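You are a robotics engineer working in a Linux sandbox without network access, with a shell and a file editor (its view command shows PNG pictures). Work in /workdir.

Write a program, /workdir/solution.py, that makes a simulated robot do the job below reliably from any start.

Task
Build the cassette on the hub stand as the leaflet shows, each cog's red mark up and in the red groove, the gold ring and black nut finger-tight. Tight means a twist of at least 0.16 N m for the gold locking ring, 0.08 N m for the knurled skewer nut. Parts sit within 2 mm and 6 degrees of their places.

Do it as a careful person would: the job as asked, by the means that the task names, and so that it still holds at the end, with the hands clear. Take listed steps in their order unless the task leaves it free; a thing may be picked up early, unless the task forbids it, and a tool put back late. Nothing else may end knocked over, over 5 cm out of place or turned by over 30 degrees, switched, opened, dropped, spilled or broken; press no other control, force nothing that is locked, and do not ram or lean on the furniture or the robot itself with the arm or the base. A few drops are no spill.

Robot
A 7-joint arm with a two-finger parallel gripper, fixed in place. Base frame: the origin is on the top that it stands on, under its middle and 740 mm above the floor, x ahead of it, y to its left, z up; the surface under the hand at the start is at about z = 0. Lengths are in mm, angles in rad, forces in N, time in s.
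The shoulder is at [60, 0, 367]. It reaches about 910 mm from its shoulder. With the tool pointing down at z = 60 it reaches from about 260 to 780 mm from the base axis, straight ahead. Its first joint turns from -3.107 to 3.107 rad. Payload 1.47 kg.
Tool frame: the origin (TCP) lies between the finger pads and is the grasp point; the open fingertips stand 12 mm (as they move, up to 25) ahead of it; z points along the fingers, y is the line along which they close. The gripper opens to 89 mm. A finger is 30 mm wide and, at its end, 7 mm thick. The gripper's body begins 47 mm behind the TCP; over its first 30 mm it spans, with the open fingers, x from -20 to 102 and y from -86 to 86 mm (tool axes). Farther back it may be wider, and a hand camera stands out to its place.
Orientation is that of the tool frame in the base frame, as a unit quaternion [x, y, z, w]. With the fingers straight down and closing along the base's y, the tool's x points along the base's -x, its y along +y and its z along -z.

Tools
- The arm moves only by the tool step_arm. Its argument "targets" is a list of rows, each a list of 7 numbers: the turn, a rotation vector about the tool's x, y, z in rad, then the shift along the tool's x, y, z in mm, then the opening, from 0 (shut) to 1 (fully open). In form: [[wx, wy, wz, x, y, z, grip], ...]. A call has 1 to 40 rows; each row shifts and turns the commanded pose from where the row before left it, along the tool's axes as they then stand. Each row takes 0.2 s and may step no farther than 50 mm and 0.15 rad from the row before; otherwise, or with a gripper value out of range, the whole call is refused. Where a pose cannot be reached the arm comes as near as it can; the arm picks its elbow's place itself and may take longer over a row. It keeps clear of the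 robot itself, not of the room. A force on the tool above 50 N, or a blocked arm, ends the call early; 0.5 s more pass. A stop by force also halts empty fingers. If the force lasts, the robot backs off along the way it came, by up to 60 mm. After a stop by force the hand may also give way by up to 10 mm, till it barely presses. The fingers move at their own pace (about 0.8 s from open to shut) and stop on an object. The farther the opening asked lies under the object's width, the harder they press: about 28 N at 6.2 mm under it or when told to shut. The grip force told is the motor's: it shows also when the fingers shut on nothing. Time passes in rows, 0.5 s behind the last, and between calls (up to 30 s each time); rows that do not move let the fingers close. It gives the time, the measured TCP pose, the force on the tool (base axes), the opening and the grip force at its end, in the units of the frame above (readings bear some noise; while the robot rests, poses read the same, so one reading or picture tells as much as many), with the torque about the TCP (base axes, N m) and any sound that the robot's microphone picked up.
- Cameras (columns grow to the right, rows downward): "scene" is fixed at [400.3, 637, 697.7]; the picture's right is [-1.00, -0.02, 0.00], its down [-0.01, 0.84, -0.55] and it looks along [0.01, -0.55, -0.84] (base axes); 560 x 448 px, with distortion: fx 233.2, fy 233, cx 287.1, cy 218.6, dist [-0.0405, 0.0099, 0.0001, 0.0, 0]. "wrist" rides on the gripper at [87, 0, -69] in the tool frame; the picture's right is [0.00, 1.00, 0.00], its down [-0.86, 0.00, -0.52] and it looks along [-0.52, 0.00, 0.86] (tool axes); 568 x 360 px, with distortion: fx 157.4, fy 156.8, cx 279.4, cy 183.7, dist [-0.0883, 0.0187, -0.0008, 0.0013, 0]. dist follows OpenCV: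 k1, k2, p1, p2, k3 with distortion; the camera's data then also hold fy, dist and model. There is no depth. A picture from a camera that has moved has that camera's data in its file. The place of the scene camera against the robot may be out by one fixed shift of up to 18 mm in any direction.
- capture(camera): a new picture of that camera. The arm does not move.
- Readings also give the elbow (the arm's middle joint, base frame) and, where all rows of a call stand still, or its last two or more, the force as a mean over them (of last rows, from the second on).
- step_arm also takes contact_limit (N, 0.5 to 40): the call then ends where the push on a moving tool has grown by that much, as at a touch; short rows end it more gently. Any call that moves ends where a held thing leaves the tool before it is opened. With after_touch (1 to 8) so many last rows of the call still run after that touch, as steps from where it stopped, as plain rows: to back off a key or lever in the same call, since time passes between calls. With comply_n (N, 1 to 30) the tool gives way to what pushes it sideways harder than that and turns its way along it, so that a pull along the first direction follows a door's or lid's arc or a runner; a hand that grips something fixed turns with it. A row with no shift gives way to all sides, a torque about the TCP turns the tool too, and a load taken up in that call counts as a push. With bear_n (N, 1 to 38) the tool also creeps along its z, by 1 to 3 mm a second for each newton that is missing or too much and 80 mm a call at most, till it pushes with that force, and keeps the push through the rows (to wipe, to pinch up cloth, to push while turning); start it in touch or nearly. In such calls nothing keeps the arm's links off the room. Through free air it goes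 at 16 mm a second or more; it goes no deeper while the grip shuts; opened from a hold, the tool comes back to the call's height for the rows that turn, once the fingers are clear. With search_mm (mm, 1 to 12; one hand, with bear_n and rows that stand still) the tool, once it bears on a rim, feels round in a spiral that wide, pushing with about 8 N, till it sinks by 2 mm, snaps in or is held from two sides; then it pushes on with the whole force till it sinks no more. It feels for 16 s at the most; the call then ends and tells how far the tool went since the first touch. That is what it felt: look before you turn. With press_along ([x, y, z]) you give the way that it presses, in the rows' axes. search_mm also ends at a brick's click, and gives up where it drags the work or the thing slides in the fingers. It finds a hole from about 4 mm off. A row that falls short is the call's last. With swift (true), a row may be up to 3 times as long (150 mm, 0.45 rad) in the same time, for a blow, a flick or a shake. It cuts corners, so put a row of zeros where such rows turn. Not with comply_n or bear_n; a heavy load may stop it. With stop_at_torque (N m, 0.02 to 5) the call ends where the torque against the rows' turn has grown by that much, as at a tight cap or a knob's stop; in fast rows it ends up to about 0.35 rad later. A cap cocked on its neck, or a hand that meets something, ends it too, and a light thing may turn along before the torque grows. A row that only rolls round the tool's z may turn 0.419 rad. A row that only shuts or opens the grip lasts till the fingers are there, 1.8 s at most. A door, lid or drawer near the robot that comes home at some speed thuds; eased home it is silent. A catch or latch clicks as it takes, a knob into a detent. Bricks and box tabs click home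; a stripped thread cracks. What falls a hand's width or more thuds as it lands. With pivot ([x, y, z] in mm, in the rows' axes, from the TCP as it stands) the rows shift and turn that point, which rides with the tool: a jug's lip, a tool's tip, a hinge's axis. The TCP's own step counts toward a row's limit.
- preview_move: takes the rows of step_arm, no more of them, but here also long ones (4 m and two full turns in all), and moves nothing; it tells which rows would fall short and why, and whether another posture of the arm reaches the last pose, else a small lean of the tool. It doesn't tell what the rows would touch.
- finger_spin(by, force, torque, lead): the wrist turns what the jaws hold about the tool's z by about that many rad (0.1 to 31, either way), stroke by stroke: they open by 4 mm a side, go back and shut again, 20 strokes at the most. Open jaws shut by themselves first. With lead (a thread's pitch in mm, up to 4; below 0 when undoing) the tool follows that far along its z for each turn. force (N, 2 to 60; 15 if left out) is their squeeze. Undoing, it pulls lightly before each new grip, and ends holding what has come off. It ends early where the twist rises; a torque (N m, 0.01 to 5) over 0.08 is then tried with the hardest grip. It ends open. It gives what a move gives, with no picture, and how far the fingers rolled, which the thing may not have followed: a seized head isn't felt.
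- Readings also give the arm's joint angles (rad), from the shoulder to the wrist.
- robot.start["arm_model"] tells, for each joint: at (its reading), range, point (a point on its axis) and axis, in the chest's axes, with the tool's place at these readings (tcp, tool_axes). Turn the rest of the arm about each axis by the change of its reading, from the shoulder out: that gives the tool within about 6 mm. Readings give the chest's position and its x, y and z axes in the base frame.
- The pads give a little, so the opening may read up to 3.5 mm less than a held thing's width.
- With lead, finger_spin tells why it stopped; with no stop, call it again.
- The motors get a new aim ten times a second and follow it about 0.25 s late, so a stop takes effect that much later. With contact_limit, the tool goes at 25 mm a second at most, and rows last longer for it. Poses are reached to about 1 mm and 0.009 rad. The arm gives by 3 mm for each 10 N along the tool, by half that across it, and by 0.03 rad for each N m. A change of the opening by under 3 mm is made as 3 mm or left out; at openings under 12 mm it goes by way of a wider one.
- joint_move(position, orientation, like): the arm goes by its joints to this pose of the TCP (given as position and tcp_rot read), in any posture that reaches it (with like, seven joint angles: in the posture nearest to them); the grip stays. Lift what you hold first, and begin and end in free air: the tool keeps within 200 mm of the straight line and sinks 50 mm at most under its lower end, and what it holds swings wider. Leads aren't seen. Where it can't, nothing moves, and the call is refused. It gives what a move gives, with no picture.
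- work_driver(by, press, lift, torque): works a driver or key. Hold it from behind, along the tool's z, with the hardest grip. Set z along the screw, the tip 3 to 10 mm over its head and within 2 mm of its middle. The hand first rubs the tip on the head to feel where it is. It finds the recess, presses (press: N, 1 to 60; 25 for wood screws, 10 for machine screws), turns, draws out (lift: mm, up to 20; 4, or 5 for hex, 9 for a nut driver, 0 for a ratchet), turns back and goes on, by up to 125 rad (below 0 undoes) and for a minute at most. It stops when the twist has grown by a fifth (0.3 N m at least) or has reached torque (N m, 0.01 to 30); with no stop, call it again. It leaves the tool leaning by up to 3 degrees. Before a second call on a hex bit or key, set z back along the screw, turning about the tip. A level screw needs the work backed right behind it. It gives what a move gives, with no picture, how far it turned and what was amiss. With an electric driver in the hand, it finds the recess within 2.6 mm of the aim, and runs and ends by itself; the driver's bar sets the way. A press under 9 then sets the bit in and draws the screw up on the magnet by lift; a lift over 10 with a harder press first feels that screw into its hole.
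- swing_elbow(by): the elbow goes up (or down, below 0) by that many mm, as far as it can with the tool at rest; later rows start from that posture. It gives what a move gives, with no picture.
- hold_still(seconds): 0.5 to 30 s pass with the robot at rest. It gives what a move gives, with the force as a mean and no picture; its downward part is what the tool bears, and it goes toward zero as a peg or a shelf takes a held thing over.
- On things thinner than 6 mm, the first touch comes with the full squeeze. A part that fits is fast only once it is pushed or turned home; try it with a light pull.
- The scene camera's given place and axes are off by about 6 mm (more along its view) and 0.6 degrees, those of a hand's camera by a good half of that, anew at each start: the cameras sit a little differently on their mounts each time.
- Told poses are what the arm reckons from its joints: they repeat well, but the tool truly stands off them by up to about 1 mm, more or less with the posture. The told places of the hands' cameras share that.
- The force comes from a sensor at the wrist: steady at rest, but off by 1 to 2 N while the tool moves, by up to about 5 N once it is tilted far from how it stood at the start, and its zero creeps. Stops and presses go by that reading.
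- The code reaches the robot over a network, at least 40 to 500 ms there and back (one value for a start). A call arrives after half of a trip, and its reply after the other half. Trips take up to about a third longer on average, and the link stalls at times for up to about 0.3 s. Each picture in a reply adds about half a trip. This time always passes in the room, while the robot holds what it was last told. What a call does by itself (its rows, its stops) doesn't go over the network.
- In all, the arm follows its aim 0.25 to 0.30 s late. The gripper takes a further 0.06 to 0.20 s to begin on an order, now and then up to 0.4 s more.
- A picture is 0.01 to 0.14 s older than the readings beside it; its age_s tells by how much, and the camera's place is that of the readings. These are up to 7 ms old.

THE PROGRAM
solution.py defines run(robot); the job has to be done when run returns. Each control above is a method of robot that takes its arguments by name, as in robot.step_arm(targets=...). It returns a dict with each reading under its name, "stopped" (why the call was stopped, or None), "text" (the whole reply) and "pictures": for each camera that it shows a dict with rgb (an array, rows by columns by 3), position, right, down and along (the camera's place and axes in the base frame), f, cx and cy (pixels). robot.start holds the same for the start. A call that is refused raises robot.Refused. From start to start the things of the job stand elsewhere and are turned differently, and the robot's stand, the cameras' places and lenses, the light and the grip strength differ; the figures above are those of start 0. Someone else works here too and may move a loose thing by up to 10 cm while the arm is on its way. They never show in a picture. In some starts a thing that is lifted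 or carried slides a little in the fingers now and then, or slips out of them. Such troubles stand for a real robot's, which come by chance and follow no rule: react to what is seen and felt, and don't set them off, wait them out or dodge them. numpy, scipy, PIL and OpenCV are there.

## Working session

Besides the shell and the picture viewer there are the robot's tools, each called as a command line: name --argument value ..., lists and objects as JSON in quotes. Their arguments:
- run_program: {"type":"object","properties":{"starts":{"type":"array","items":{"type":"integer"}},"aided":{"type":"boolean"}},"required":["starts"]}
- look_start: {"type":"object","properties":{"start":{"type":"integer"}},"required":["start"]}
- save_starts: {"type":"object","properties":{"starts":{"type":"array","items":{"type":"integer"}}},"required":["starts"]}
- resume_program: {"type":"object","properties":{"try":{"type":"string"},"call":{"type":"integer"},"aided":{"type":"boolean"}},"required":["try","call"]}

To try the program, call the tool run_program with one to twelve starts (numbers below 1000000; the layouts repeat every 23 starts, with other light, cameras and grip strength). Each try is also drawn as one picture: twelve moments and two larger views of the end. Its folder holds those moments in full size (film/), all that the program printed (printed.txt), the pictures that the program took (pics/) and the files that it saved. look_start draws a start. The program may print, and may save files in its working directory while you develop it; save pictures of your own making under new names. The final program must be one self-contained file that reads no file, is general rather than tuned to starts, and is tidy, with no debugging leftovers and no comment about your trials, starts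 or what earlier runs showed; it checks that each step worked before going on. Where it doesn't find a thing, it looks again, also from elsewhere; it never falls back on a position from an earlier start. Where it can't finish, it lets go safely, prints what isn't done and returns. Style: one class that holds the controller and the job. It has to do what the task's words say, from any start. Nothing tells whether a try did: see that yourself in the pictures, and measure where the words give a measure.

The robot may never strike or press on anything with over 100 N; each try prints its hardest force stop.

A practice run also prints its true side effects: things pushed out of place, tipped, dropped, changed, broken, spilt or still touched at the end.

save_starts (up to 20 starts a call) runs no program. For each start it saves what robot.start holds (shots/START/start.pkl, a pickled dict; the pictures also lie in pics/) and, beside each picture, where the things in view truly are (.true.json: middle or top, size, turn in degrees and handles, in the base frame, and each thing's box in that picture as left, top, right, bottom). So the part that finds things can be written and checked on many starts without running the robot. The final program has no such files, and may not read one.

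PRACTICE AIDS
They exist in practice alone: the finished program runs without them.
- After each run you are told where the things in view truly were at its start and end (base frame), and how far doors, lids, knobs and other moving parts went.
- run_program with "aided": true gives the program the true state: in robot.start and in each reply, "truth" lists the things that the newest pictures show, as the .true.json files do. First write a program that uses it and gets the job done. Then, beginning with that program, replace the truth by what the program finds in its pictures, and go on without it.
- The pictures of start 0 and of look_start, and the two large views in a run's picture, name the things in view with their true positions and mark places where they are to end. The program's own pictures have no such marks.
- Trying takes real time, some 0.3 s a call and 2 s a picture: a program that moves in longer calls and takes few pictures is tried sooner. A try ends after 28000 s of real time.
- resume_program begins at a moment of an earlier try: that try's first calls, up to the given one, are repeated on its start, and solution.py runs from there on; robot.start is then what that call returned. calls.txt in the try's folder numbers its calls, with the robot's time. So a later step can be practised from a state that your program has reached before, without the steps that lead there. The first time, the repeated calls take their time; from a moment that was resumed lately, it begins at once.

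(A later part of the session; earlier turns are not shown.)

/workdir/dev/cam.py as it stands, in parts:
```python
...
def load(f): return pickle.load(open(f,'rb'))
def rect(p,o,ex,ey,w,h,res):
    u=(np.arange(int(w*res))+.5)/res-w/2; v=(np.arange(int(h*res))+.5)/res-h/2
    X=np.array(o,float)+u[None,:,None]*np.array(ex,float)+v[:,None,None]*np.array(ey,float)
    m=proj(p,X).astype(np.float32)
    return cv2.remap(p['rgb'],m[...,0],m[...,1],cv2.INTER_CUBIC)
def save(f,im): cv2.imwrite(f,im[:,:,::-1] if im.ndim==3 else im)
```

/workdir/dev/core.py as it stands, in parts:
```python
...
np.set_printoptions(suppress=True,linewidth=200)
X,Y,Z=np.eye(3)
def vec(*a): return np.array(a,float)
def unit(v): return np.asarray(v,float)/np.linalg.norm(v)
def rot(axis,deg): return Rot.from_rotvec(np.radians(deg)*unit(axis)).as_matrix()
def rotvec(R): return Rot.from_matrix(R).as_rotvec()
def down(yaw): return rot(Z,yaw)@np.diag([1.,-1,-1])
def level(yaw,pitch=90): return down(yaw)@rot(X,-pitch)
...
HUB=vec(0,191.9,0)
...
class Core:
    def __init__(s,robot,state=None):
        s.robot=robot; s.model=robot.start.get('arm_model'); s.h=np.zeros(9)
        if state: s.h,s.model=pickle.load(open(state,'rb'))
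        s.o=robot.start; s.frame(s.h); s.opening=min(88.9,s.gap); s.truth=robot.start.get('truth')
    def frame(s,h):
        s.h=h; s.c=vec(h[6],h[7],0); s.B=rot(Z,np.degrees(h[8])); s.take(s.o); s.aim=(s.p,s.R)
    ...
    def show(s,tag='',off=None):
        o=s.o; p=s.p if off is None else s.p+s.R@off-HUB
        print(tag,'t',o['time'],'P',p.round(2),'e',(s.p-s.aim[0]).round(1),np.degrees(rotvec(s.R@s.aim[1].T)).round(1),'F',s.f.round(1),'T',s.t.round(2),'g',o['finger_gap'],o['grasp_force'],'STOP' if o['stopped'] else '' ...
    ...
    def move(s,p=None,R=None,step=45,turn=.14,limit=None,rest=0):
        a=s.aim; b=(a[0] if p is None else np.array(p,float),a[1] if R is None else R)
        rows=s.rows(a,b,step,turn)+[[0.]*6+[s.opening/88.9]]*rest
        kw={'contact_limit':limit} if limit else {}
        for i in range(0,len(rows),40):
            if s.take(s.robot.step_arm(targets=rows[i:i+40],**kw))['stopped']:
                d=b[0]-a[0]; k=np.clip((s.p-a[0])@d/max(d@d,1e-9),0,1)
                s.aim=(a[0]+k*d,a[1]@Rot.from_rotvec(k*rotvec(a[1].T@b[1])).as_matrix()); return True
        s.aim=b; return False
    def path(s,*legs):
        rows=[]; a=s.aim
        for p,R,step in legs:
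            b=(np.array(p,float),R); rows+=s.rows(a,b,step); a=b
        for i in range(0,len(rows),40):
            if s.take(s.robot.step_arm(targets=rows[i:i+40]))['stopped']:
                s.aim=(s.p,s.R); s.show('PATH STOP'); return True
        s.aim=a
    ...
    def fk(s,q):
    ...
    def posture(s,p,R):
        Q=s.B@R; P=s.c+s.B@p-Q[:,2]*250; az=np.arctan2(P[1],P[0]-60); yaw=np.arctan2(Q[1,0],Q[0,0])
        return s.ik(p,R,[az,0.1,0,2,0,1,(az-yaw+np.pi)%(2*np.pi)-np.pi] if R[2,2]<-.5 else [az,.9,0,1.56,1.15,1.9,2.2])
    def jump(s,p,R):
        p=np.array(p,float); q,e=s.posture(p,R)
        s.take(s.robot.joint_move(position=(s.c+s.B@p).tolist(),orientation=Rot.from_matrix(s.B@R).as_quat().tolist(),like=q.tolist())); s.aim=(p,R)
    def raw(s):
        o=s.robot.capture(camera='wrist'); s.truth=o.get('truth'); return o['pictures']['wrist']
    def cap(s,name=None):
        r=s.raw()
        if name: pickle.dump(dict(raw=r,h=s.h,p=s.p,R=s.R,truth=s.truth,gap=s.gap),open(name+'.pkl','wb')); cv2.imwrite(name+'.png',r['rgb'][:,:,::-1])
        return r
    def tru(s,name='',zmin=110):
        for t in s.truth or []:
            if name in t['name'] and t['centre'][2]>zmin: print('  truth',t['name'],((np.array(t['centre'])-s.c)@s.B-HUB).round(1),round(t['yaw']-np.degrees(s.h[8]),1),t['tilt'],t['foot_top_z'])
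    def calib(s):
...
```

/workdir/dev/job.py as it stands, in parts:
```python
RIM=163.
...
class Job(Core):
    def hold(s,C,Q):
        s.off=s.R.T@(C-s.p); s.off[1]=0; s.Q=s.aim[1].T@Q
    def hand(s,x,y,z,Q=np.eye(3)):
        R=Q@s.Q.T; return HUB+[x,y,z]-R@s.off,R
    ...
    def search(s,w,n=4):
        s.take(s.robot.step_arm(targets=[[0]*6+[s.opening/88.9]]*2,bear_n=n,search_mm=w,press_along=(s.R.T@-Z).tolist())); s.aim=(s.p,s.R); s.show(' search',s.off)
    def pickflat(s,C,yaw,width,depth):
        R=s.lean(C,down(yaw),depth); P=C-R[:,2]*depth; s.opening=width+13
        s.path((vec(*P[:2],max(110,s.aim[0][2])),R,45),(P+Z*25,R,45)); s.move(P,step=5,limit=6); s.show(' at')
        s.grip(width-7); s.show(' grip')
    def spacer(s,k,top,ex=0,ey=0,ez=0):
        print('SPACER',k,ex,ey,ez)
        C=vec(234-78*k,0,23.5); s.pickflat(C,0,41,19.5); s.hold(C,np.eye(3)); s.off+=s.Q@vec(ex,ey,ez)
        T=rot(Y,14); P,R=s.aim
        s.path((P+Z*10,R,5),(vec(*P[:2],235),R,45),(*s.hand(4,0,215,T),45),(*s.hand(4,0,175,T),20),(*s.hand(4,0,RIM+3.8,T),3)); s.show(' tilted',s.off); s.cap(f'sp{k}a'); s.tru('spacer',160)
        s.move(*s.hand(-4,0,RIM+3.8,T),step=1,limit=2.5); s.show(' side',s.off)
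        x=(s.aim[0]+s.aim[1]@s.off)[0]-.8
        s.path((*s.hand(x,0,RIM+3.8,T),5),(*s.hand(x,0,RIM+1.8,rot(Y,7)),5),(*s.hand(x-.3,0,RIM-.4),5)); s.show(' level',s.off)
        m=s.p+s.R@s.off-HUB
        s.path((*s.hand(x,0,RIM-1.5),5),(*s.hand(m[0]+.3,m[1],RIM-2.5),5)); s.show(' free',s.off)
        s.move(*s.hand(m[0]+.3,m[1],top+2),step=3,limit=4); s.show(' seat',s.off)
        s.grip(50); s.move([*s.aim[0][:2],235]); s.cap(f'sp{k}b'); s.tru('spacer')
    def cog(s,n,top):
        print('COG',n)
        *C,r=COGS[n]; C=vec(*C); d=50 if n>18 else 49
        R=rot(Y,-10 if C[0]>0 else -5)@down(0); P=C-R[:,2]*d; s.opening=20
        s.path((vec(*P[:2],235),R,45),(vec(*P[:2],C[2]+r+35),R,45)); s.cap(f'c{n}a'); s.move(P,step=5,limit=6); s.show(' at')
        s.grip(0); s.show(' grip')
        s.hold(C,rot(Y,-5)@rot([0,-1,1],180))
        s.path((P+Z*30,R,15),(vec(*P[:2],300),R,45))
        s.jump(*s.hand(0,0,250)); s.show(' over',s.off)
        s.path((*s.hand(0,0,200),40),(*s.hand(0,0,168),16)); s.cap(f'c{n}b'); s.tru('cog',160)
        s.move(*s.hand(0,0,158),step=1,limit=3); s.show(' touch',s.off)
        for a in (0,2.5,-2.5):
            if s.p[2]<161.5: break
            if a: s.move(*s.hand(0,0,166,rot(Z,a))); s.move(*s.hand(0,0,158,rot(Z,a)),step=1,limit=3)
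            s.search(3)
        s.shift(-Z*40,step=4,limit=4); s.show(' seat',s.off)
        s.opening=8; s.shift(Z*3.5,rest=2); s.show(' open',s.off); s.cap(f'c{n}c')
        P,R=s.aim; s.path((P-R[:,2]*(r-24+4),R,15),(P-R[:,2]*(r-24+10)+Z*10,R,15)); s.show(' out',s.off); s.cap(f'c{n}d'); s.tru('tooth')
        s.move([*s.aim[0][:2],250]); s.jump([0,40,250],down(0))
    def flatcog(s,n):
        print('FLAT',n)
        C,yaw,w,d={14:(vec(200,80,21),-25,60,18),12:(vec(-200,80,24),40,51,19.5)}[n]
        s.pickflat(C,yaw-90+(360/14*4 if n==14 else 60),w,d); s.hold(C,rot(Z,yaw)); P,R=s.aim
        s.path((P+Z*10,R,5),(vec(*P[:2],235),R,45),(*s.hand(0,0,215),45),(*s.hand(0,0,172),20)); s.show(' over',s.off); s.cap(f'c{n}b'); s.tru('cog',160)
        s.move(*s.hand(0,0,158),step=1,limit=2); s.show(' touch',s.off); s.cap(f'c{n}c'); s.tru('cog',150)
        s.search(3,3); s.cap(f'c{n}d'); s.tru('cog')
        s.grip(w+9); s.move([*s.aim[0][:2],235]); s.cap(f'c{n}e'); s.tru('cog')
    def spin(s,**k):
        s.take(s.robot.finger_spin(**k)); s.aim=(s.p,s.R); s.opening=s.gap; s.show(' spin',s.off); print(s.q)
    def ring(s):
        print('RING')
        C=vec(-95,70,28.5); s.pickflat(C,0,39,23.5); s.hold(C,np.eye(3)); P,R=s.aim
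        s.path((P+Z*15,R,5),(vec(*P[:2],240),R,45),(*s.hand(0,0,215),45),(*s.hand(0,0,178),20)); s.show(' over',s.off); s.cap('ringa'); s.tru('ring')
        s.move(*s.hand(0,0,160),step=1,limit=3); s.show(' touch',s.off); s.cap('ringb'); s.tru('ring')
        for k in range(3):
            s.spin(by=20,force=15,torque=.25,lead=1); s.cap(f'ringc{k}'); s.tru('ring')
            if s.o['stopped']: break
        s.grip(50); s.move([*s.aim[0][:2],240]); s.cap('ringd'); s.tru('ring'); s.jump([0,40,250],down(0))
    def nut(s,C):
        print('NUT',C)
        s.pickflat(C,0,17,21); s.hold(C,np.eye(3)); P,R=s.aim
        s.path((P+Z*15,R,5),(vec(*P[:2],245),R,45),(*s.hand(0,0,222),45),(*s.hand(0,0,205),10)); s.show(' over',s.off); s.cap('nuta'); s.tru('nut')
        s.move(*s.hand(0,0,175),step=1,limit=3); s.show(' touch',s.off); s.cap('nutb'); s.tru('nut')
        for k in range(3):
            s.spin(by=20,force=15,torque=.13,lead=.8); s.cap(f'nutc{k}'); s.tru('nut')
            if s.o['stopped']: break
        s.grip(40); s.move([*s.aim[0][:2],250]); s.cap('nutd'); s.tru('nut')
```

```bash
cd /workdir; ls -l --time-style=full-iso runs/020*/printed.txt | cut -c24-; cat runs/020_start10/printed.txt
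```

```text
t 7960 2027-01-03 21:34:44.612122815 +0000 runs/020_start1/printed.txt
t 2489 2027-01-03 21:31:21.641941797 +0000 runs/020_start10/printed.txt
t 1411 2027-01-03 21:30:55.193415360 +0000 runs/020_start2/printed.txt
t 3252 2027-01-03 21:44:17.816837990 +0000 runs/020_start3/printed.txt
t 1243 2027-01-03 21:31:18.214379856 +0000 runs/020_start6/printed.txt
t 1408 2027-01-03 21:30:58.636265422 +0000 runs/020_start7/printed.txt
t 6121 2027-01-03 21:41:10.980139111 +0000 runs/020_start8/printed.txt
cal [-0.4582, -0.3701, -4.6321, -0.0014, 0.0002, -0.0056, 561.8296, -50.3509, 0.0547] 0.11089121211978181
SPACER 0 0 0 0
 at t 20.7 P [230.51  -0.05  42.9 ] e [-0.4 -0.   0.1] [-0.1 -0.1 -0. ] F [ 0.3 -0.2 -0.4] T [0.03 0.03 0.  ] g 54.0 0.0 
 grip t 22.4 P [230.72   0.14  42.8 ] e [-0.2  0.1  0. ] [-0.1 -0.1 -0. ] F [ 0.4 -0.  -0.3] T [ 0.06  0.06 -0.1 ] g 41.2 21.8 
 tilted t 26.8 P [  3.76  -0.32 166.98] e [-0.3 -0.2  0.2] [-0.2 -0.1 -0. ] F [-0.4 -0.1  0.4] T [ 0.02 -0.06  0.01] g 41.2 21.0 
  truth cog spacer [  3.7   0.5 167. ] -0.1 14 [160.0, 173.0]
 side t 28.7 P [ -0.31  -0.4  167.18] e [ 0.  -0.3  0.4] [-0.2 -0.2 -0. ] F [ 1.2 -0.2  0.4] T [ 0.06 -0.03 -0.01] g 41.2 20.9 STOP
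 level t 29.9 P [ -1.37  -0.4  162.89] e [ 0.2 -0.3  0.3] [-0.2  0.2 -0. ] F [-0.  -0.1  0.1] T [ 0.02 -0.    0.  ] g 41.2 21.0 
 free t 30.9 P [ -0.51  -0.04 161.29] e [0.6 0.4 0.8] [-0.3  0.1  0.1] F [1.3 0.4 1.1] T [ 0.08 -0.02  0.02] g 41.2 20.5 
 seat t 32.8 P [ -0.12  -0.12 146.19] e [1.  0.3 0. ] [-0.1  0.1  0.1] F [ 1.7  0.5 -0.6] T [0.06 0.05 0.02] g 41.2 21.1 STOP
  truth cog spacer [ -0.3   0.8 128. ] 4.9 0 [126.0, 129.0]
COG 32
 at t 39.9 P [196.93 251.97 128.4 ] e [ 0.6 -0.   0.8] [-0.1 -0.1  0.1] F [-0.  -0.5 -0.4] T [ 0.08 -0.01  0.02] g 20.4 0.0 
 grip t 41.0 P [196.83 251.97 128.3 ] e [ 0.5 -0.   0.7] [-0.1 -0.1  0.1] F [ 0.1 -0.7 -0.2] T [0.11 0.01 0.02] g 1.6 18.5 
Traceback (most recent call last):
  File "solution.py", line 235, in run
    s.spacer(0,122); s.cog(32,125); s.spacer(1,127,0,.8,0); s.cog(28,130); s.spacer(2,132,1,-1.2,0)
                     ~~~~~^^^^^^^^
  File "solution.py", line 193, in cog
    s.jump(*s.hand(0,0,250)); s.show(' over',s.off)
    ~~~~~~^^^^^^^^^^^^^^^^^^
  File "solution.py", line 137, in jump
    s.take(s.robot.joint_move(position=(s.c+s.B@p).tolist(),orientation=Rot.from_matrix(s.B@R).as_quat().tolist(),like=q.tolist())); s.aim=(p,R)
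           ~~~~~~~~~~~~~~~~~~^^^^^^^^^^^^^^^^^^^^^^^^^^^^^^^^^^^^^^^^^^^^^^^^^^^^^^^^^^^^^^^^^^^^^^^^^^^^^^^^^^^^^^^^^^^^^^^^^^^^^
Refused: it found no way there; nothing moved
```

```bash
cd /workdir
head -52 runs/020_start8/printed.txt | cut -c1-150; echo; head -45 runs/020_start1/printed.txt| cut -c1-150; head -12 runs/020_start3/printed.txt| cut -c1-190
```

```text
cal [1.5705, -0.883, -0.0036, 0.004, 0.0061, -0.0039, 557.9366, -256.8471, -0.0667] 0.11542442291501231
SPACER 0 0 0 0
 at t 23.7 P [227.66   0.12  41.9 ] e [0.6 0.1 0.2] [-0.2  0.  -0.2] F [ 0.1 -0.2  0.1] T [0.04 0.02 0.03] g 54.0 0.1 
 grip t 25.7 P [227.3  -0.4  41.6] e [ 0.3 -0.4 -0.1] [-0.3  0.1 -0.2] F [-0.  -0.7  0.2] T [-0.02  0.03  0.  ] g 41.2 22.2 
 tilted t 30.4 P [  4.13   0.24 166.82] e [0.1 0.2 0. ] [ 0.1  0.  -0.3] F [-0.1 -0.2 -0.2] T [ 0.04 -0.02  0.02] g 41.2 20.4 
  truth cog spacer [  2.3  -0.5 168. ] 3.8 14 [161.0, 175.0]
 side t 33.3 P [ -0.48  -0.07 166.93] e [ 0.  -0.1  0.1] [ 0.1 -0.2 -0.3] F [-0.2 -0.7 -0.4] T [ 0.11 -0.03  0.02] g 41.2 21.2 STOP
 level t 34.8 P [ -1.37  -0.21 161.99] e [ 0.4 -0.2 -0.6] [-0.1  0.2 -0.2] F [ 0.2  0.1 -0.5] T [-0.01  0.02  0.  ] g 41.2 20.5 
 free t 36.0 P [ -1.66  -0.29 161.49] e [-0.5 -0.1  1. ] [ 0.   0.2 -0.1] F [-0.6 -0.   1.7] T [ 0.01 -0.01  0.03] g 41.2 20.3 
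 seat t 37.4 P [ -1.35   0.03 159.3 ] e [-0.2  0.2  0. ] [ 0.   0.1 -0.1] F [-0.2 -0.4  0.5] T [0.03 0.03 0.01] g 41.2 20.7 STOP
  truth cog spacer [ -3.7   0.1 158. ] 5.8 36 [143.0, 173.0]
COG 32
 at t 46.3 P [196.   251.97 127.6 ] e [-0.3 -0.  -0. ] [ 0.  -0.1 -0.1] F [-0.2 -0.5  0. ] T [ 0.08 -0.02  0.03] g 19.9 0.0 
 grip t 48.2 P [195.9  252.07 127.6 ] e [-0.4  0.1 -0. ] [ 0.  -0.1 -0.1] F [-0.2 -0.6 -0.1] T [ 0.11 -0.02  0.04] g 1.6 24.8 
PATH STOP t 50.2 P [196.81 251.93 264.4 ] e [0. 0. 0.] [0. 0. 0.] F [-0.1 -0.6 -0.1] T [0.08 0.01 0.02] g 0.0 21.8 STOP stopped in row 6: the held thi
 over t 53.8 P [  0.04  -0.4  249.9 ] e [-0.1 -0.4 -0.1] [-0.   0.1 -0.1] F [ 0.1 -0.2  0.6] T [-0.11  0.01  0.04] g 0.0 21.5 
 touch t 58.8 P [  0.18  -0.5  157.96] e [ 0.1 -0.5  0.1] [-0.2 -0.  -0. ] F [ 0.4 -0.3  0.9] T [-0.15 -0.01  0.07] g 0.0 21.8 
 seat t 61.7 P [  0.17  -0.3  124.5 ] e [ 0.1 -0.3  0. ] [ 0.  0. -0.] F [ 0.3 -0.5  1.4] T [-0.12  0.01  0.11] g 0.0 21.6 STOP
 open t 63.1 P [  0.31  -0.59 127.9 ] e [ 0.3 -0.6 -0.1] [ 0.  -0.1  0. ] F [ 1.  -0.6  2. ] T [-0.02  0.02  0.07] g 7.6 0.1 
 out t 65.5 P [  4.04 -52.36 137.36] e [-0.6 -0.1 -0.5] [-0.2 -0.  -0. ] F [ 0.1 -0.4  0.7] T [-0.11  0.01  0.03] g 7.9 0.1 
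SPACER 1 0 0.8 0
 at t 76.2 P [156.17   0.56  43.  ] e [0.2 0.6 0. ] [-0.1 -0.1 -0.1] F [ 0.2 -0.3 -0.1] T [0.04 0.04 0.  ] g 54.4 0.0 
 grip t 78.2 P [156.13  -0.25  43.6 ] e [ 0.1 -0.2  0.6] [-0.2 -0.1 -0.1] F [ 0.3 -0.6 -0.2] T [-0.04  0.08  0.04] g 41.2 22.7 
 tilted t 82.7 P [  4.08   0.37 166.14] e [ 0.1  0.4 -0.7] [0.  0.  0.1] F [0.4 0.6 0.4] T [ 0.02  0.04 -0.01] g 41.2 20.6 
  truth cog spacer [  3.3  -0.4 167. ] -0.2 14 [160.0, 173.0]
 side t 85.3 P [ -0.41   0.18 168.14] e [0.  0.2 1.3] [-0.  0.  0.] F [0.9 0.8 0.9] T [ 0.05  0.06 -0.02] g 41.2 21.2 STOP
 level t 86.8 P [  1.36   0.91 166.3 ] e [2.7 0.9 3.7] [ 0.1 -0.5  0.2] F [3.6 2.7 2.9] T [ 0.07 -0.04 -0.01] g 41.2 21.1 
 free t 88.0 P [  2.01   0.76 165.4 ] e [ 0.4 -0.2  4.9] [0.1 0.  0.2] F [-4.1  2.2 10.1] T [0.08 0.08 0.01] g 41.2 21.3 
 seat t 89.5 P [  2.4    0.38 163.1 ] e [ 0.6 -0.6  2.6] [ 0.1 -0.5  0. ] F [2.  0.1 0.5] T [0.02 0.05 0.02] g 41.2 21.2 STOP
  truth cog spacer [  1.4  -1.5 166. ] 4.8 5 [163.0, 170.0]
  truth cog spacer [ -4.7  -0.9 158. ] 8.8 42 [143.0, 173.0]
COG 28
 at t 98.0 P [-209.46  251.34  121.8 ] e [-0.1 -0.7  2. ] [-0.1  0.1  0. ] F [ 0.1 -0.5  0.1] T [0.07 0.03 0.01] g 20.4 0.1 
 grip t 99.4 P [-209.36  251.35  122.  ] e [ 0.  -0.6  2.2] [-0.1 -0.1  0. ] F [ 0.2 -0.4  0.2] T [0.05 0.04 0.01] g 1.6 24.6 
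 over t 105.9 P [  0.02  -0.27 249.8 ] e [ 0.1 -0.3 -0.2] [-0.   0.   0.1] F [ 0.5 -0.3 -0.7] T [-0.18  0.02  0.09] g 1.6 24.7 
  truth twenty eight tooth cog [ -0.7  -0.7 168. ] -0.2 0 [167.0, 169.0]
  truth cog spacer [  1.3  -0.5 166. ] 9.8 0 [164.0, 167.0]
 touch t 109.5 P [ -0.3    0.01 167.37] e [-0.2  0.   0. ] [0.1 0.2 0.1] F [ 0.2 -0.6  0.4] T [-0.1   0.02  0.04] g 1.6 24.6 STOP
 search t 127.0 P [  3.85  -3.48 166.91] e [0. 0. 0.] [0. 0. 0.] F [ 0.8 -0.3  2.8] T [0.07 0.01 0.03] g 1.6 24.6  the tool went since the first touch
 search t 146.5 P [  3.57  -1.03 166.4 ] e [0. 0. 0.] [0. 0. 0.] F [ 1.5 -0.8  3.1] T [ 0.02 -0.01 -0.04] g 1.6 24.6  the tool went since the first to
 search t 166.5 P [ -0.27  -2.28 166.  ] e [0. 0. 0.] [0. 0. 0.] F [ 1.  -0.5  3. ] T [0.01 0.02 0.09] g 1.6 25.3  the tool went since the first touch
 seat t 167.8 P [ -0.13  -2.47 165.98] e [ 0.2 -0.2  0. ] [ 0.1 -0.2  0.1] F [ 0.7 -0.4  0.6] T [-0.03  0.03  0.11] g 1.6 24.7 STOP
 open t 169.2 P [ -0.66  -2.1  168.94] e [-0.3  0.2 -0.3] [-0.2  0.2  0.1] F [ 0.8 -0.4  0.3] T [-0.08  0.02  0.13] g 7.9 0.0 
 out t 171.5 P [ -0.24 -45.87 178.74] e [-0.2  0.9 -0.5] [-0.2  0.2  0.1] F [0.4 0.1 0. ] T [-0.02  0.02  0.08] g 7.9 0.1 
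  truth twenty eight tooth cog [  1.4  -2.5 166. ] 1.8 15 [144.0, 187.0]
SPACER 2 1 -1.2 0
 at t 181.6 P [78.55 -0.22 43.2 ] e [ 0.6 -0.2  0.2] [0.2 0.1 0.2] F [ 0.3 -0.1 -0.2] T [0.01 0.06 0.  ] g 54.4 0.1 
 grip t 183.6 P [78.55 -0.22 43.1 ] e [ 0.6 -0.2  0.1] [0.2 0.1 0.2] F [ 0.4 -0.3 -0. ] T [-0.09  0.04 -0.07] g 41.2 22.4 
 tilted t 187.8 P [  5.48   0.67 170.64] e [1.4 0.5 3.9] [ 0.5 -0.2  0.1] F [0.  1.  7.3] T [ 0.18  0.15 -0.03] g 41.2 20.6 
  truth cog spacer [  4.2   1.7 171. ] -0.2 14 [165.0, 178.0]
  truth cog spacer [  8.4  -2.1 162. ] 9.8 18 [153.0, 171.0]
 side t 189.8 P [  4.51   1.17 170.72] e [0.4 1.1 4. ] [ 0.3 -0.4 -0. ] F [ 0.6 -0.4  0.3] T [ 0.04  0.1  -0.02] g 41.2 20.5 STOP

cal [0.3145, 2.6831, -2.4357, -0.0019, 0.0059, 0.0045, 548.2318, -230.1544, -0.023] 0.10070992161001868
SPACER 0 0 0 0
 at t 20.4 P [229.24  -0.38  43.1 ] e [ 0.3 -0.4  0.8] [ 0.1  0.2 -0.1] F [-0.2 -0.   0.1] T [-0.01 -0.04  0.  ] g 54.0 0.1 
 grip t 22.2 P [229.13   0.12  42.9 ] e [0.2 0.1 0.6] [ 0.1  0.2 -0.1] F [0.5 1.1 0.1] T [-0.07 -0.06 -0.06] g 41.2 22.0 
 tilted t 26.5 P [  4.37  -0.23 167.4 ] e [ 0.4 -0.2  0.6] [-0.1 -0.   0.1] F [-0.2 -0.   0.1] T [ 0.01 -0.02  0.  ] g 41.2 20.7 
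  truth cog spacer [  4.3   0.4 167. ] 0.3 14 [161.0, 174.0]
 side t 28.9 P [ -0.82  -0.45 168.1 ] e [ 0.  -0.4  1.3] [-0.1 -0.   0.1] F [ 0.  -0.1  0.1] T [0.01 0.01 0.  ] g 41.2 20.7 STOP
 level t 30.1 P [ -1.93   0.16 163.11] e [0.  0.1 0.5] [ 0.1  0.1 -0.1] F [-0.2  0.2  0. ] T [-0.04 -0.03  0.  ] g 41.2 20.7 
 free t 31.8 P [ -1.13   0.33 161.51] e [0.5 0.1 1. ] [0.2 0.1 0.1] F [1.1 2.2 1.9] T [ 0.04 -0.08  0.03] g 41.2 21.0 
 seat t 33.1 P [ -0.66   0.53 158.63] e [0.9 0.3 0. ] [ 0.2 -0.2 -0. ] F [1.9 2.2 0.6] T [-0.01 -0.05 -0.01] g 41.2 20.5 STOP
  truth cog spacer [ -0.6   0.3 159. ] 1.3 16 [151.0, 166.0]
SPACER 1 0 1.3 0
 at t 41.1 P [156.61   0.05  42.5 ] e [ 0.6  0.1 -0.5] [0.  0.  0.1] F [-0.2 -0.2  0.1] T [ 0.03 -0.02  0.01] g 54.4 0.1 
 grip t 42.8 P [157.11   0.07  44.4 ] e [1.1 0.1 1.4] [0.1 0.  0.1] F [-0.3  0.1  1.3] T [0.07 0.   0.01] g 41.2 21.5 
 tilted t 47.0 P [  4.3    0.43 167.  ] e [0.3 0.4 0.2] [-0.   0.1  0.1] F [-0.1 -0.   0.2] T [ 0.02 -0.01  0.01] g 41.2 21.6 
  truth cog spacer [  4.4  -0.6 167. ] 0.3 14 [161.0, 174.0]
 side t 48.7 P [  2.29   1.02 167.71] e [0.  1.  0.9] [0.1 0.1 0. ] F [-0.   0.5  0.7] T [ 0.03 -0.02  0.01] g 41.2 21.8 STOP
 level t 49.9 P [  2.61   0.62 163.81] e [1.3 0.5 1.2] [ 0.3 -0.1 -0.1] F [2.5 1.7 1.2] T [ 0.08 -0.04 -0.03] g 41.2 21.1 
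 free t 50.9 P [  3.37   0.63 163.41] e [ 0.5 -0.1  2.9] [ 0.3  0.  -0.1] F [-0.6  1.   4.3] T [0.11 0.06 0.02] g 41.2 21.1 
 seat t 51.9 P [  3.57   0.6  163.41] e [ 0.7 -0.1  2.9] [ 0.2  0.  -0.1] F [0.4 0.7 0.6] T [ 0.04 -0.03  0.  ] g 41.2 21.4 STOP
  truth cog spacer [  4.4  -0.6 164. ] 0.3 3 [161.0, 167.0]
  truth cog spacer [ -0.7   1.3 158. ] -0.7 19 [148.0, 167.0]
SPACER 2 0 -1.3 0
 at t 58.3 P [78.19 -0.15 45.7 ] e [ 0.2 -0.1  2.7] [ 0.2  0.  -0.1] F [-0.2 -0.   0.3] T [ 0.01 -0.02 -0.01] g 53.5 0.2 
 grip t 60.3 P [77.09  0.13 45.9 ] e [-0.9  0.1  2.9] [ 0.2  0.  -0.1] F [-0.1  0.   0.4] T [0.05 0.   0.  ] g 41.2 21.8 
 tilted t 64.2 P [  3.68   0.28 169.23] e [-0.4  0.3  2.4] [-0.1 -0.2 -0.1] F [ 0.  -0.1  0.3] T [0.03 0.   0.  ] g 41.2 21.5 
  truth cog spacer [  2.3   1.4 170. ] 0.3 14 [163.0, 176.0]
  truth cog spacer [  4.4  -0.6 164. ] 0.3 9 [159.0, 169.0]
 side t 65.7 P [  2.59  -0.25 169.73] e [ 0.  -0.2  2.9] [-0.1 -0.2 -0.1] F [ 0.4 -0.1  0.3] T [0.04 0.01 0.02] g 41.2 21.0 STOP
 level t 66.9 P [  2.19  -0.31 167.01] e [ 0.7 -0.3  4.4] [-0.1 -0.1 -0.1] F [ 1.3 -0.2  3. ] T [ 0.01 -0.02 -0.01] g 41.2 21.9 
 free t 67.9 P [  3.48  -0.04 166.31] e [0.9 0.3 5.8] [ 0.  -0.3 -0.1] F [-0.1 -0.3  6.4] T [0.06 0.05 0.  ] g 41.2 21.9 
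 seat t 68.9 P [  2.94   0.11 165.7 ] e [0.4 0.5 5.2] [-0.1 -0.  -0.1] F [-0.3 -0.2  0.3] T [ 0.03 -0.02  0.  ] g 41.2 20.9 STOP
  truth cog spacer [  6.3   0.5 160. ] 0.3 40 [144.0, 176.0]
  truth cog spacer [  4.3   0.4 158. ] -0.7 40 [143.0, 174.0]
  truth cog spacer [ -0.7   1.3 128. ] -13.7 0 [126.0, 129.0]
SPACER 3 2 0 1
 at t 75.1 P [ 0.77  0.07 48.5 ] e [0.8 0.1 5.5] [-0.1 -0.1 -0.1] F [-0.1 -0.   0.2] T [ 0.02 -0.01  0.  ] g 54.4 0.1 
 grip t 76.3 P [ 0.77 -0.03 49.5 ] e [ 0.8 -0.   6.5] [-0.1 -0.1 -0.1] F [0.  0.1 1.8] T [0.01 0.01 0.  ] g 34.4 0.4 
 tilted t 80.3 P [  4.1   -0.01 171.97] e [0.2 0.  5.2] [-0.   0.1  0.1] F [0.1 0.2 0.3] T [0.01 0.02 0.02] g 34.4 0.1 
 side t 82.6 P [ -4.02   0.7  172.27] e [0.  0.7 5.5] [-0.   0.1  0.1] F [ 0.  -0.1 -0.4] T [ 0.06  0.04 -0.01] g 34.4 0.0 
 level t 83.8 P [ -5.13   0.51 168.2 ] e [-0.1  0.6  5.6] [-0.1 -0.1  0.1] F [-0.1  0.1  0.3] T [ 0.   -0.01 -0.01] g 34.4 0.1 
 free t 84.8 P [ -5.03   0.41 166.4 ] e [-0.2 -0.   5.9] [-0.1 -0.1  0.1] F [-0.3  0.3  1.5] T [0.01 0.   0.  ] g 34.8 0.5 
 seat t 86.0 P [ -4.53   0.42 165.7 ] e [ 0.3 -0.   5.2] [-0.1 -0.1  0.1] F [ 0.4 -0.6  1. ] T [-0.04  0.02  0.01] g 34.8 1.7 STOP
  truth cog spacer [  6.3   0.5 160. ] -4.7 38 [145.0, 174.0]
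  truth cog spacer [  3.3   0.4 158. ] -4.7 38 [143.0, 172.0]
cal [1.1309, 5.0086, -1.1258, -0.0026, -0.0019, -0.0034, 574.5039, -113.0771, 0.0527] 0.08143730484769662
FLAT 14
 at t 19.0 P [199.27  79.59  38.7 ] e [ 0.2 -0.6 -0.3] [0.  0.  0.1] F [-0.2  0.1  0.1] T [-0.02 -0.04  0.  ] g 72.9 0.1 
 grip t 20.8 P [199.37  79.58  38.9 ] e [ 0.3 -0.6 -0.1] [0.  0.  0.1] F [-0.3  0.2  0.2] T [-0.   -0.05 -0.01] g 60.5 27.4 
 over t 24.6 P [ -0.31  -0.26 172.1 ] e [-0.3 -0.2  0.1] [-0.2  0.1 -0.2] F [-0.2  0.3 -0.5] T [-0.05 -0.04 -0.01] g 60.5 27.0 
  truth fourteen tooth cog [  1.6   0.4 172. ] -1.0 2 [170.0, 174.0]
 touch t 28.1 P [ -0.8   -0.03 157.9 ] e [-0.8  0.  -0.1] [-0.2  0.1 -0.2] F [ 0.   0.4 -0.2] T [-0.07 -0.07 -0.01] g 60.5 27.6 
  truth fourteen tooth cog [  0.6   0.4 158. ] -1.0 2 [155.0, 160.0]
 search t 50.2 P [ -0.92  -0.03 127.7 ] e [0. 0. 0.] [0. 0. 0.] F [ 0.3 -0.1  1.9] T [-0.09 -0.06  0.03] g 60.5 26.9  the tool went since the first touch: [-0.3, 0.1, 0.1]
  truth fourteen tooth cog [  0.7   1.4 129. ] -0.0 1 [127.0, 130.0]
  truth fourteen tooth cog [  0.6   0.4 127. ] -0.0 0 [126.0, 128.0]
FLAT 12
```

```bash
cd /workdir; cat > tmp/t.py <<'E'
exec(open('dev/cam.py').read())
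from scipy.spatial.transform import Rotation as Rot
rows=[]
for st in (7,1):
  P=load(f'tmp/pics{st}.pkl')
  for C,ks,w in (((-95,70,25),(12,13,15),60),((-200,80,22),(12,),80)):
    for k in ks:
        p=P[k]; d=np.array(C)-p['position']; d/=np.linalg.norm(d); ex=np.cross(d,[0,0,1]); ex/=np.linalg.norm(ex); ey=np.cross(d,ex)
        im=rect(p,C,ex,ey,w,w,360/w); print(k,np.degrees(np.arcsin(-d[2])).round()); rows.append(im)
P=load('tmp/pics7.pkl'); top=rect(P[0],(0,110,12),[1,0,0],[0,-1,0],720,440,2)
save('tmp/v.png',np.vstack([np.hstack(rows[:4]),np.hstack(rows[4:]),top]))
E
python3 tmp/t.py; pip list 2>/dev/null | head -30
```

```text
12 31.0
13 36.0
15 59.0
12 22.0
12 31.0
13 36.0
15 59.0
12 22.0
```

View /workdir/tmp/v.png

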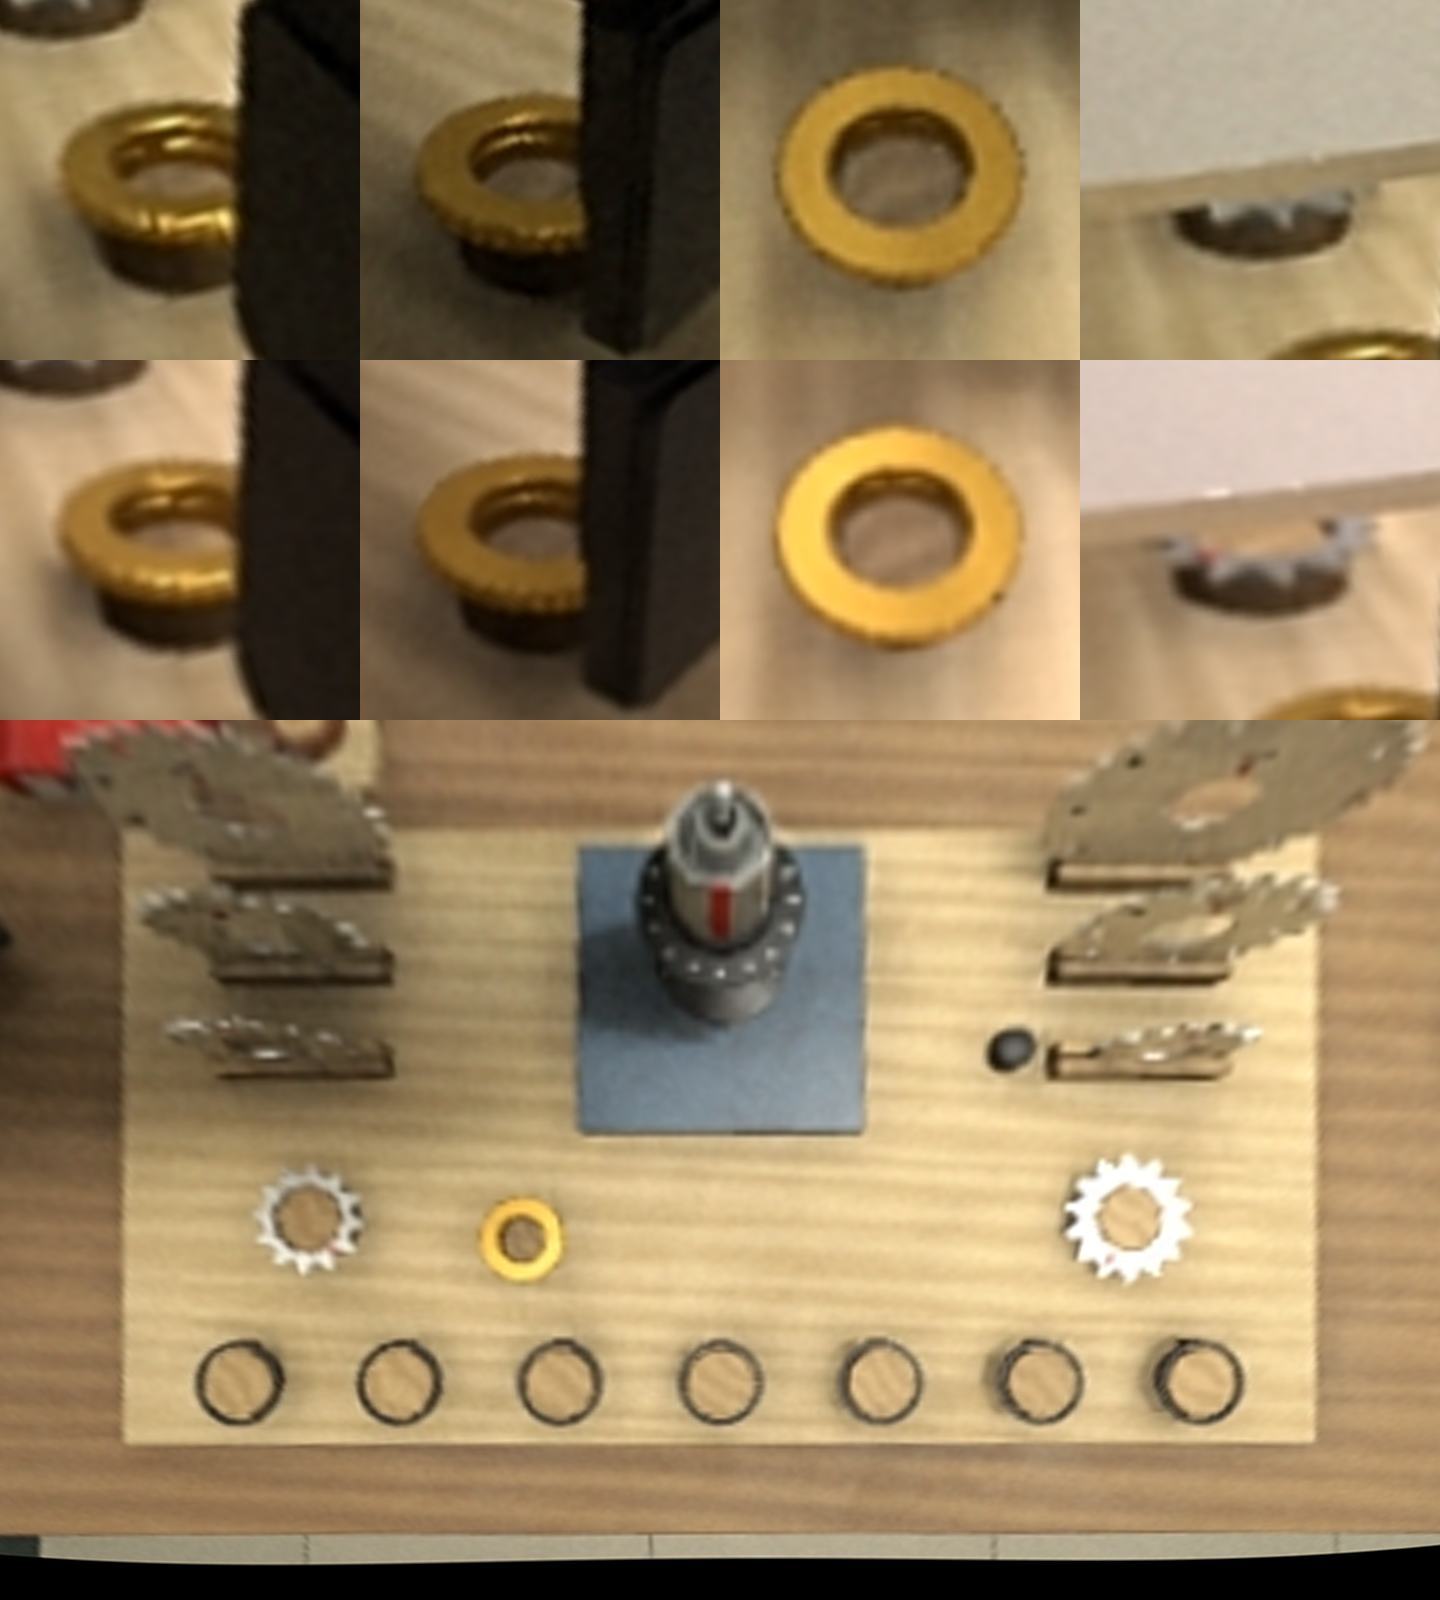

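```bash
cd /workdir; cat > tmp/t.py <<'E'
exec(open('dev/core.py').read())
import json
def mk(st):
    o=pickle.load(open(f'shots/{st}/start.pkl','rb')); T=json.load(open(f'shots/{st}/pics/000_scene.true.json'))['things']
    s=Core(SimpleNamespace(start=o)); sp=np.array([t['centre'] for t in T if t['name']=='cog spacer']); d=sp[-1]-sp[0]
    s.frame(np.r_[np.zeros(6),(sp[-1]-unit(d)*234)[:2],np.arctan2(d[1],d[0])]); return s
def trace(s,a,b,pr=0):
    qa,_=s.posture(*a); qb,_=s.posture(*b); out=[]
    for k in np.linspace(0,1,9):
        P,R,_,_=s.fk(qa+(qb-qa)*k); P=(P-s.c)@s.B; R=s.B.T@R; out.append(P)
        if pr: print('   ',P.round(),R[:,2].round(2),R[:,0].round(2))
    out=np.array(out); d=unit(b[0]-a[0]); t=np.clip((out-a[0])@d,0,np.linalg.norm(b[0]-a[0]))
    return int(np.linalg.norm(out-a[0]-t[:,None]*d,axis=1).max()),int(out[:,2].min()-min(a[0][2],b[0][2]))
if __name__=='__main__':
  b=(HUB+[0,-50,250],level(-175))
  for st in (10,8,2,7,4,14):
    s=mk(st); print(st,[trace(s,(vec(*p),rot(Y,-10)@down(0)),b,st==10 and p[0]==196) for p in ((196,252,300),(60,100,300),(-205,205,300),(0,140,300),(0,60,250))])
E
python3 tmp/t.py; cp tmp/t.py tmp/kin.py
```

```text
    [196. 252. 300.] [ 0.17  0.   -0.98] [ 0.98 -0.    0.17]
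    [160. 221. 255.] [-0.02  0.1  -0.99] [ 0.93 -0.35 -0.05]
    [121. 199. 222.] [-0.18  0.24 -0.95] [ 0.72 -0.63 -0.29]
    [ 83. 186. 202.] [-0.3   0.4  -0.87] [ 0.38 -0.79 -0.49]
    [ 50. 178. 194.] [-0.37  0.56 -0.74] [-0.03 -0.8  -0.6 ]
    [ 25. 174. 197.] [-0.38  0.72 -0.58] [-0.42 -0.69 -0.59]
    [  8. 169. 209.] [-0.33  0.86 -0.39] [-0.73 -0.49 -0.47]
    [  1. 159. 228.] [-0.23  0.95 -0.2 ] [-0.93 -0.27 -0.26]
    [  0. 142. 250.] [-0.09  1.   -0.  ] [-1.   -0.09  0.  ]
10 [(68, -55), (54, -45), (38, 0), (65, -39), (85, -67)]
8 [(70, -54), (40, -40), (43, 0), (41, -31), (64, -61)]
2 [(68, -57), (53, -45), (36, 0), (64, -37), (84, -65)]
7 [(68, -54), (48, -44), (39, 0), (57, -37), (78, -66)]
4 [(63, -49), (73, -48), (67, -20), (91, -44), (106, -70)]
14 [(64, -49), (32, -30), (73, 0), (29, -16), (53, -51)]
```

```bash
cd /workdir; python3 - <<'E'
s=open('dev/core.py').read()
s=s.replace("X,Y,Z=np.eye(3)","import builtins\nLOG=open('log.txt','w')\ndef print(*a,**k): builtins.print(*a,file=LOG,flush=True)\nX,Y,Z=np.eye(3)")
s=s.replace("""                d=b[0]-a[0]; k=np.clip((s.p-a[0])@d/max(d@d,1e-9),0,1)
                s.aim=(a[0]+k*d,a[1]@Rot.from_rotvec(k*rotvec(a[1].T@b[1])).as_matrix()); return True
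        s.aim=b; return False""","""                s.aim=(s.p,a[1] if np.allclose(a[1],b[1]) else s.R); return True
        s.aim=b; return False
    def sync(s):
        if np.linalg.norm(s.p-s.aim[0])>1.3: s.aim=(s.p,s.aim[1])""")
s=s.replace("s.truth=o.get('truth'); return","s.truth=o.get('truth'); s.seen.update({t['name']:t for t in s.truth or []}); return").replace("s.robot=robot;","s.robot=robot; s.seen={};")
open('dev/core.py','w').write(s)
s=open('dev/job.py').read()
a=s.index("    def spacer("); b=s.index("    def cog(")
s=s[:a]+'''    def mid(s): return s.p+s.R@s.off-HUB
    def thread(s,ex,ey):
        print('TRIAL',ex,ey)
        s.path((*s.hand(ex+2.2,ey+2.2,RIM+6),20),(*s.hand(ex+2.2,ey+2.2,RIM-.5),2.5)); s.show(' A',s.off); z=s.mid()[2]-2
        s.move(*s.hand(ex+2.2,ey-2.2,z),step=1); s.show(' B',s.off); y=s.mid()[1]
        s.path((*s.hand(ex+2.2,y,z),5),(*s.hand(ex-2.2,y,z),1.2)); s.show(' C',s.off)
        s.move(*s.hand(ex-2.2,y,z-3),step=1); s.show(' D',s.off); m=s.mid()
        s.move(*s.hand(m[0]+.3,m[1],z-7),step=1.5); s.show(' E',s.off); s.cap(); s.tru('spacer',150)
        s.path((*s.hand(m[0]+.3,m[1],z+4),2),(*s.hand(m[0],m[1],z+16),5))
    def spacer(s,k,trials):
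        C=vec(234-78*k,0,23.5); s.pickflat(C,0,41,19.5); s.hold(C,np.eye(3)); P,R=s.aim
        s.path((P+Z*10,R,5),(vec(*P[:2],235),R,45),(*s.hand(0,0,215),45),(*s.hand(0,0,175),20)); s.cap('sp')
        for t in trials: s.thread(*t)
'''+s[b:]
s=s.replace("""        s.path((P+Z*30,R,15),(vec(*P[:2],300),R,45))
        s.jump(*s.hand(0,0,250)); s.show(' over',s.off)
""","""        side=np.sign(C[0]); M=rot(Z,-85)@rot(Y,30)@level(0,35); Q=M@s.Q; N=level(-150,75)@s.Q
        if s.path((P+Z*30,R,15),(vec(*P[:2],250),R,40),(*s.hand(side*150,-40,210,Q),45),(*s.hand(side*50,-20,230,N),45),(*s.hand(0,0,225),45)) or s.gap<.8:
            s.cap(f'drop{n}'); s.tru('tooth',0); s.opening=30; s.move([0,40,300],down(-60)); s.jump([0,40,250],down(0)); return
        s.show(' over',s.off); print(s.q); s.jump(*s.hand(0,0,215)); print(s.q)
""")
s=s.replace("s.move([*s.aim[0][:2],250]); s.jump([0,40,250],down(0))","s.move([0,30,240]); s.jump([0,0,130],down(0))")
s=s.replace("s.path((vec(*P[:2],235),R,45),(vec(*P[:2],C[2]+r+35),R,45))","s.path((vec(*s.aim[0][:2],235),s.aim[1],45),(vec(*P[:2],235),R,45),(vec(*P[:2],C[2]+r+35),R,45))")
s=s.replace("(P+Z*25,R,45)); s.move","(P+Z*25,R,45)); s.sync(); s.move")
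s=s.replace("s.show(' over',s.off); s.cap(f'c{n}b')","s.sync(); s.show(' over',s.off); s.cap(f'c{n}b')")
s=s.replace("C=vec(-95,70,28.5); s.pickflat(C,0,39,23.5)","C=vec(-95,70,28); s.pickflat(C,0,39,21)")
s=s.replace("s.spin(by=20,force=15,torque=.25,lead=1)","s.spin(by=10,force=15,torque=.25,lead=1)").replace("s.spin(by=20,","s.spin(by=10,")
s=s.replace("        s.search(3,3); s.cap","        if s.mid()[2]>161: s.search(3,3)\n        s.cap")
s=s.replace("s.cap('ringa'); s.tru('ring')","s.cap('ringa'); s.tru('ring'); assert s.gap>35").replace("s.cap('nuta'); s.tru('nut')","s.cap('nuta'); s.tru('nut'); assert s.gap>14").replace("s.pickflat(C,0,17,21)","s.pickflat(C,0,19,18)")
open('dev/job.py','w').write(s)
E
cat > dev/e1.py <<'E'
def run(robot):
    s=Job(robot); s.calib(); key=(round(s.h[7]/10))
    def nut():
        t=s.seen['knurled skewer nut']; s.nut((np.array(t['centre'])-s.c)@s.B)
    if key==-23: s.spacer(3,[(0,0),(1,0),(-1,0),(0,1),(0,-1),(1,1),(-1,-1),(1,-1),(-1,1)])
    elif key==-18:
        s.spacer(3,[(0,0),(1.3,-1.3),(-1.3,1.3)])
        for x,y in ((0,3),(0,1.5),(0,1),(0,.6),(0,-.6),(0,-1),(0,-1.5)):
            s.move(*s.hand(x,y,170),step=3); s.move(*s.hand(x,y,162.5),step=2,rest=2); s.show(f'prof {y}',s.off); s.move(*s.hand(x,y,170),step=3)
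        s.move(*s.hand(3,0,170),step=3)
        for z in (165,164,163,162,161): s.move(*s.hand(3,0,z),step=2,rest=2); s.show(f'pivot {z}',s.off)
        s.cap(); s.tru('spacer')
    elif key==-12:
        for n in (24,21): s.cog(n,125)
    elif key==32:
        for n in (18,16): s.cog(n,125)
    elif key==9:
        for n in (32,28): s.cog(n,125)
    elif key==-11: s.flatcog(12)
    elif key==-26: s.ring()
    else: nut()
E
cat dev/core.py dev/job.py dev/e1.py > solution.py; python3 -c "
exec(open('dev/core.py').read().replace('def print','def _p'))
M=rot(Z,-85)@rot(Y,30)@level(0,35); print(M.T.round(2)); N=level(-150,75)
for a,b in ((rot(Y,-10)@down(0),M),(M,N),(N,level(-175))): print(np.degrees(np.linalg.norm(rotvec(a.T@b))))"; rm -f log.txt
```

```text
[[ 0.08 -0.86 -0.5 ]
 [-0.79 -0.36  0.5 ]
 [-0.61  0.36 -0.71]]
91.78196211385459
71.20282081201609
29.09320950123769
```

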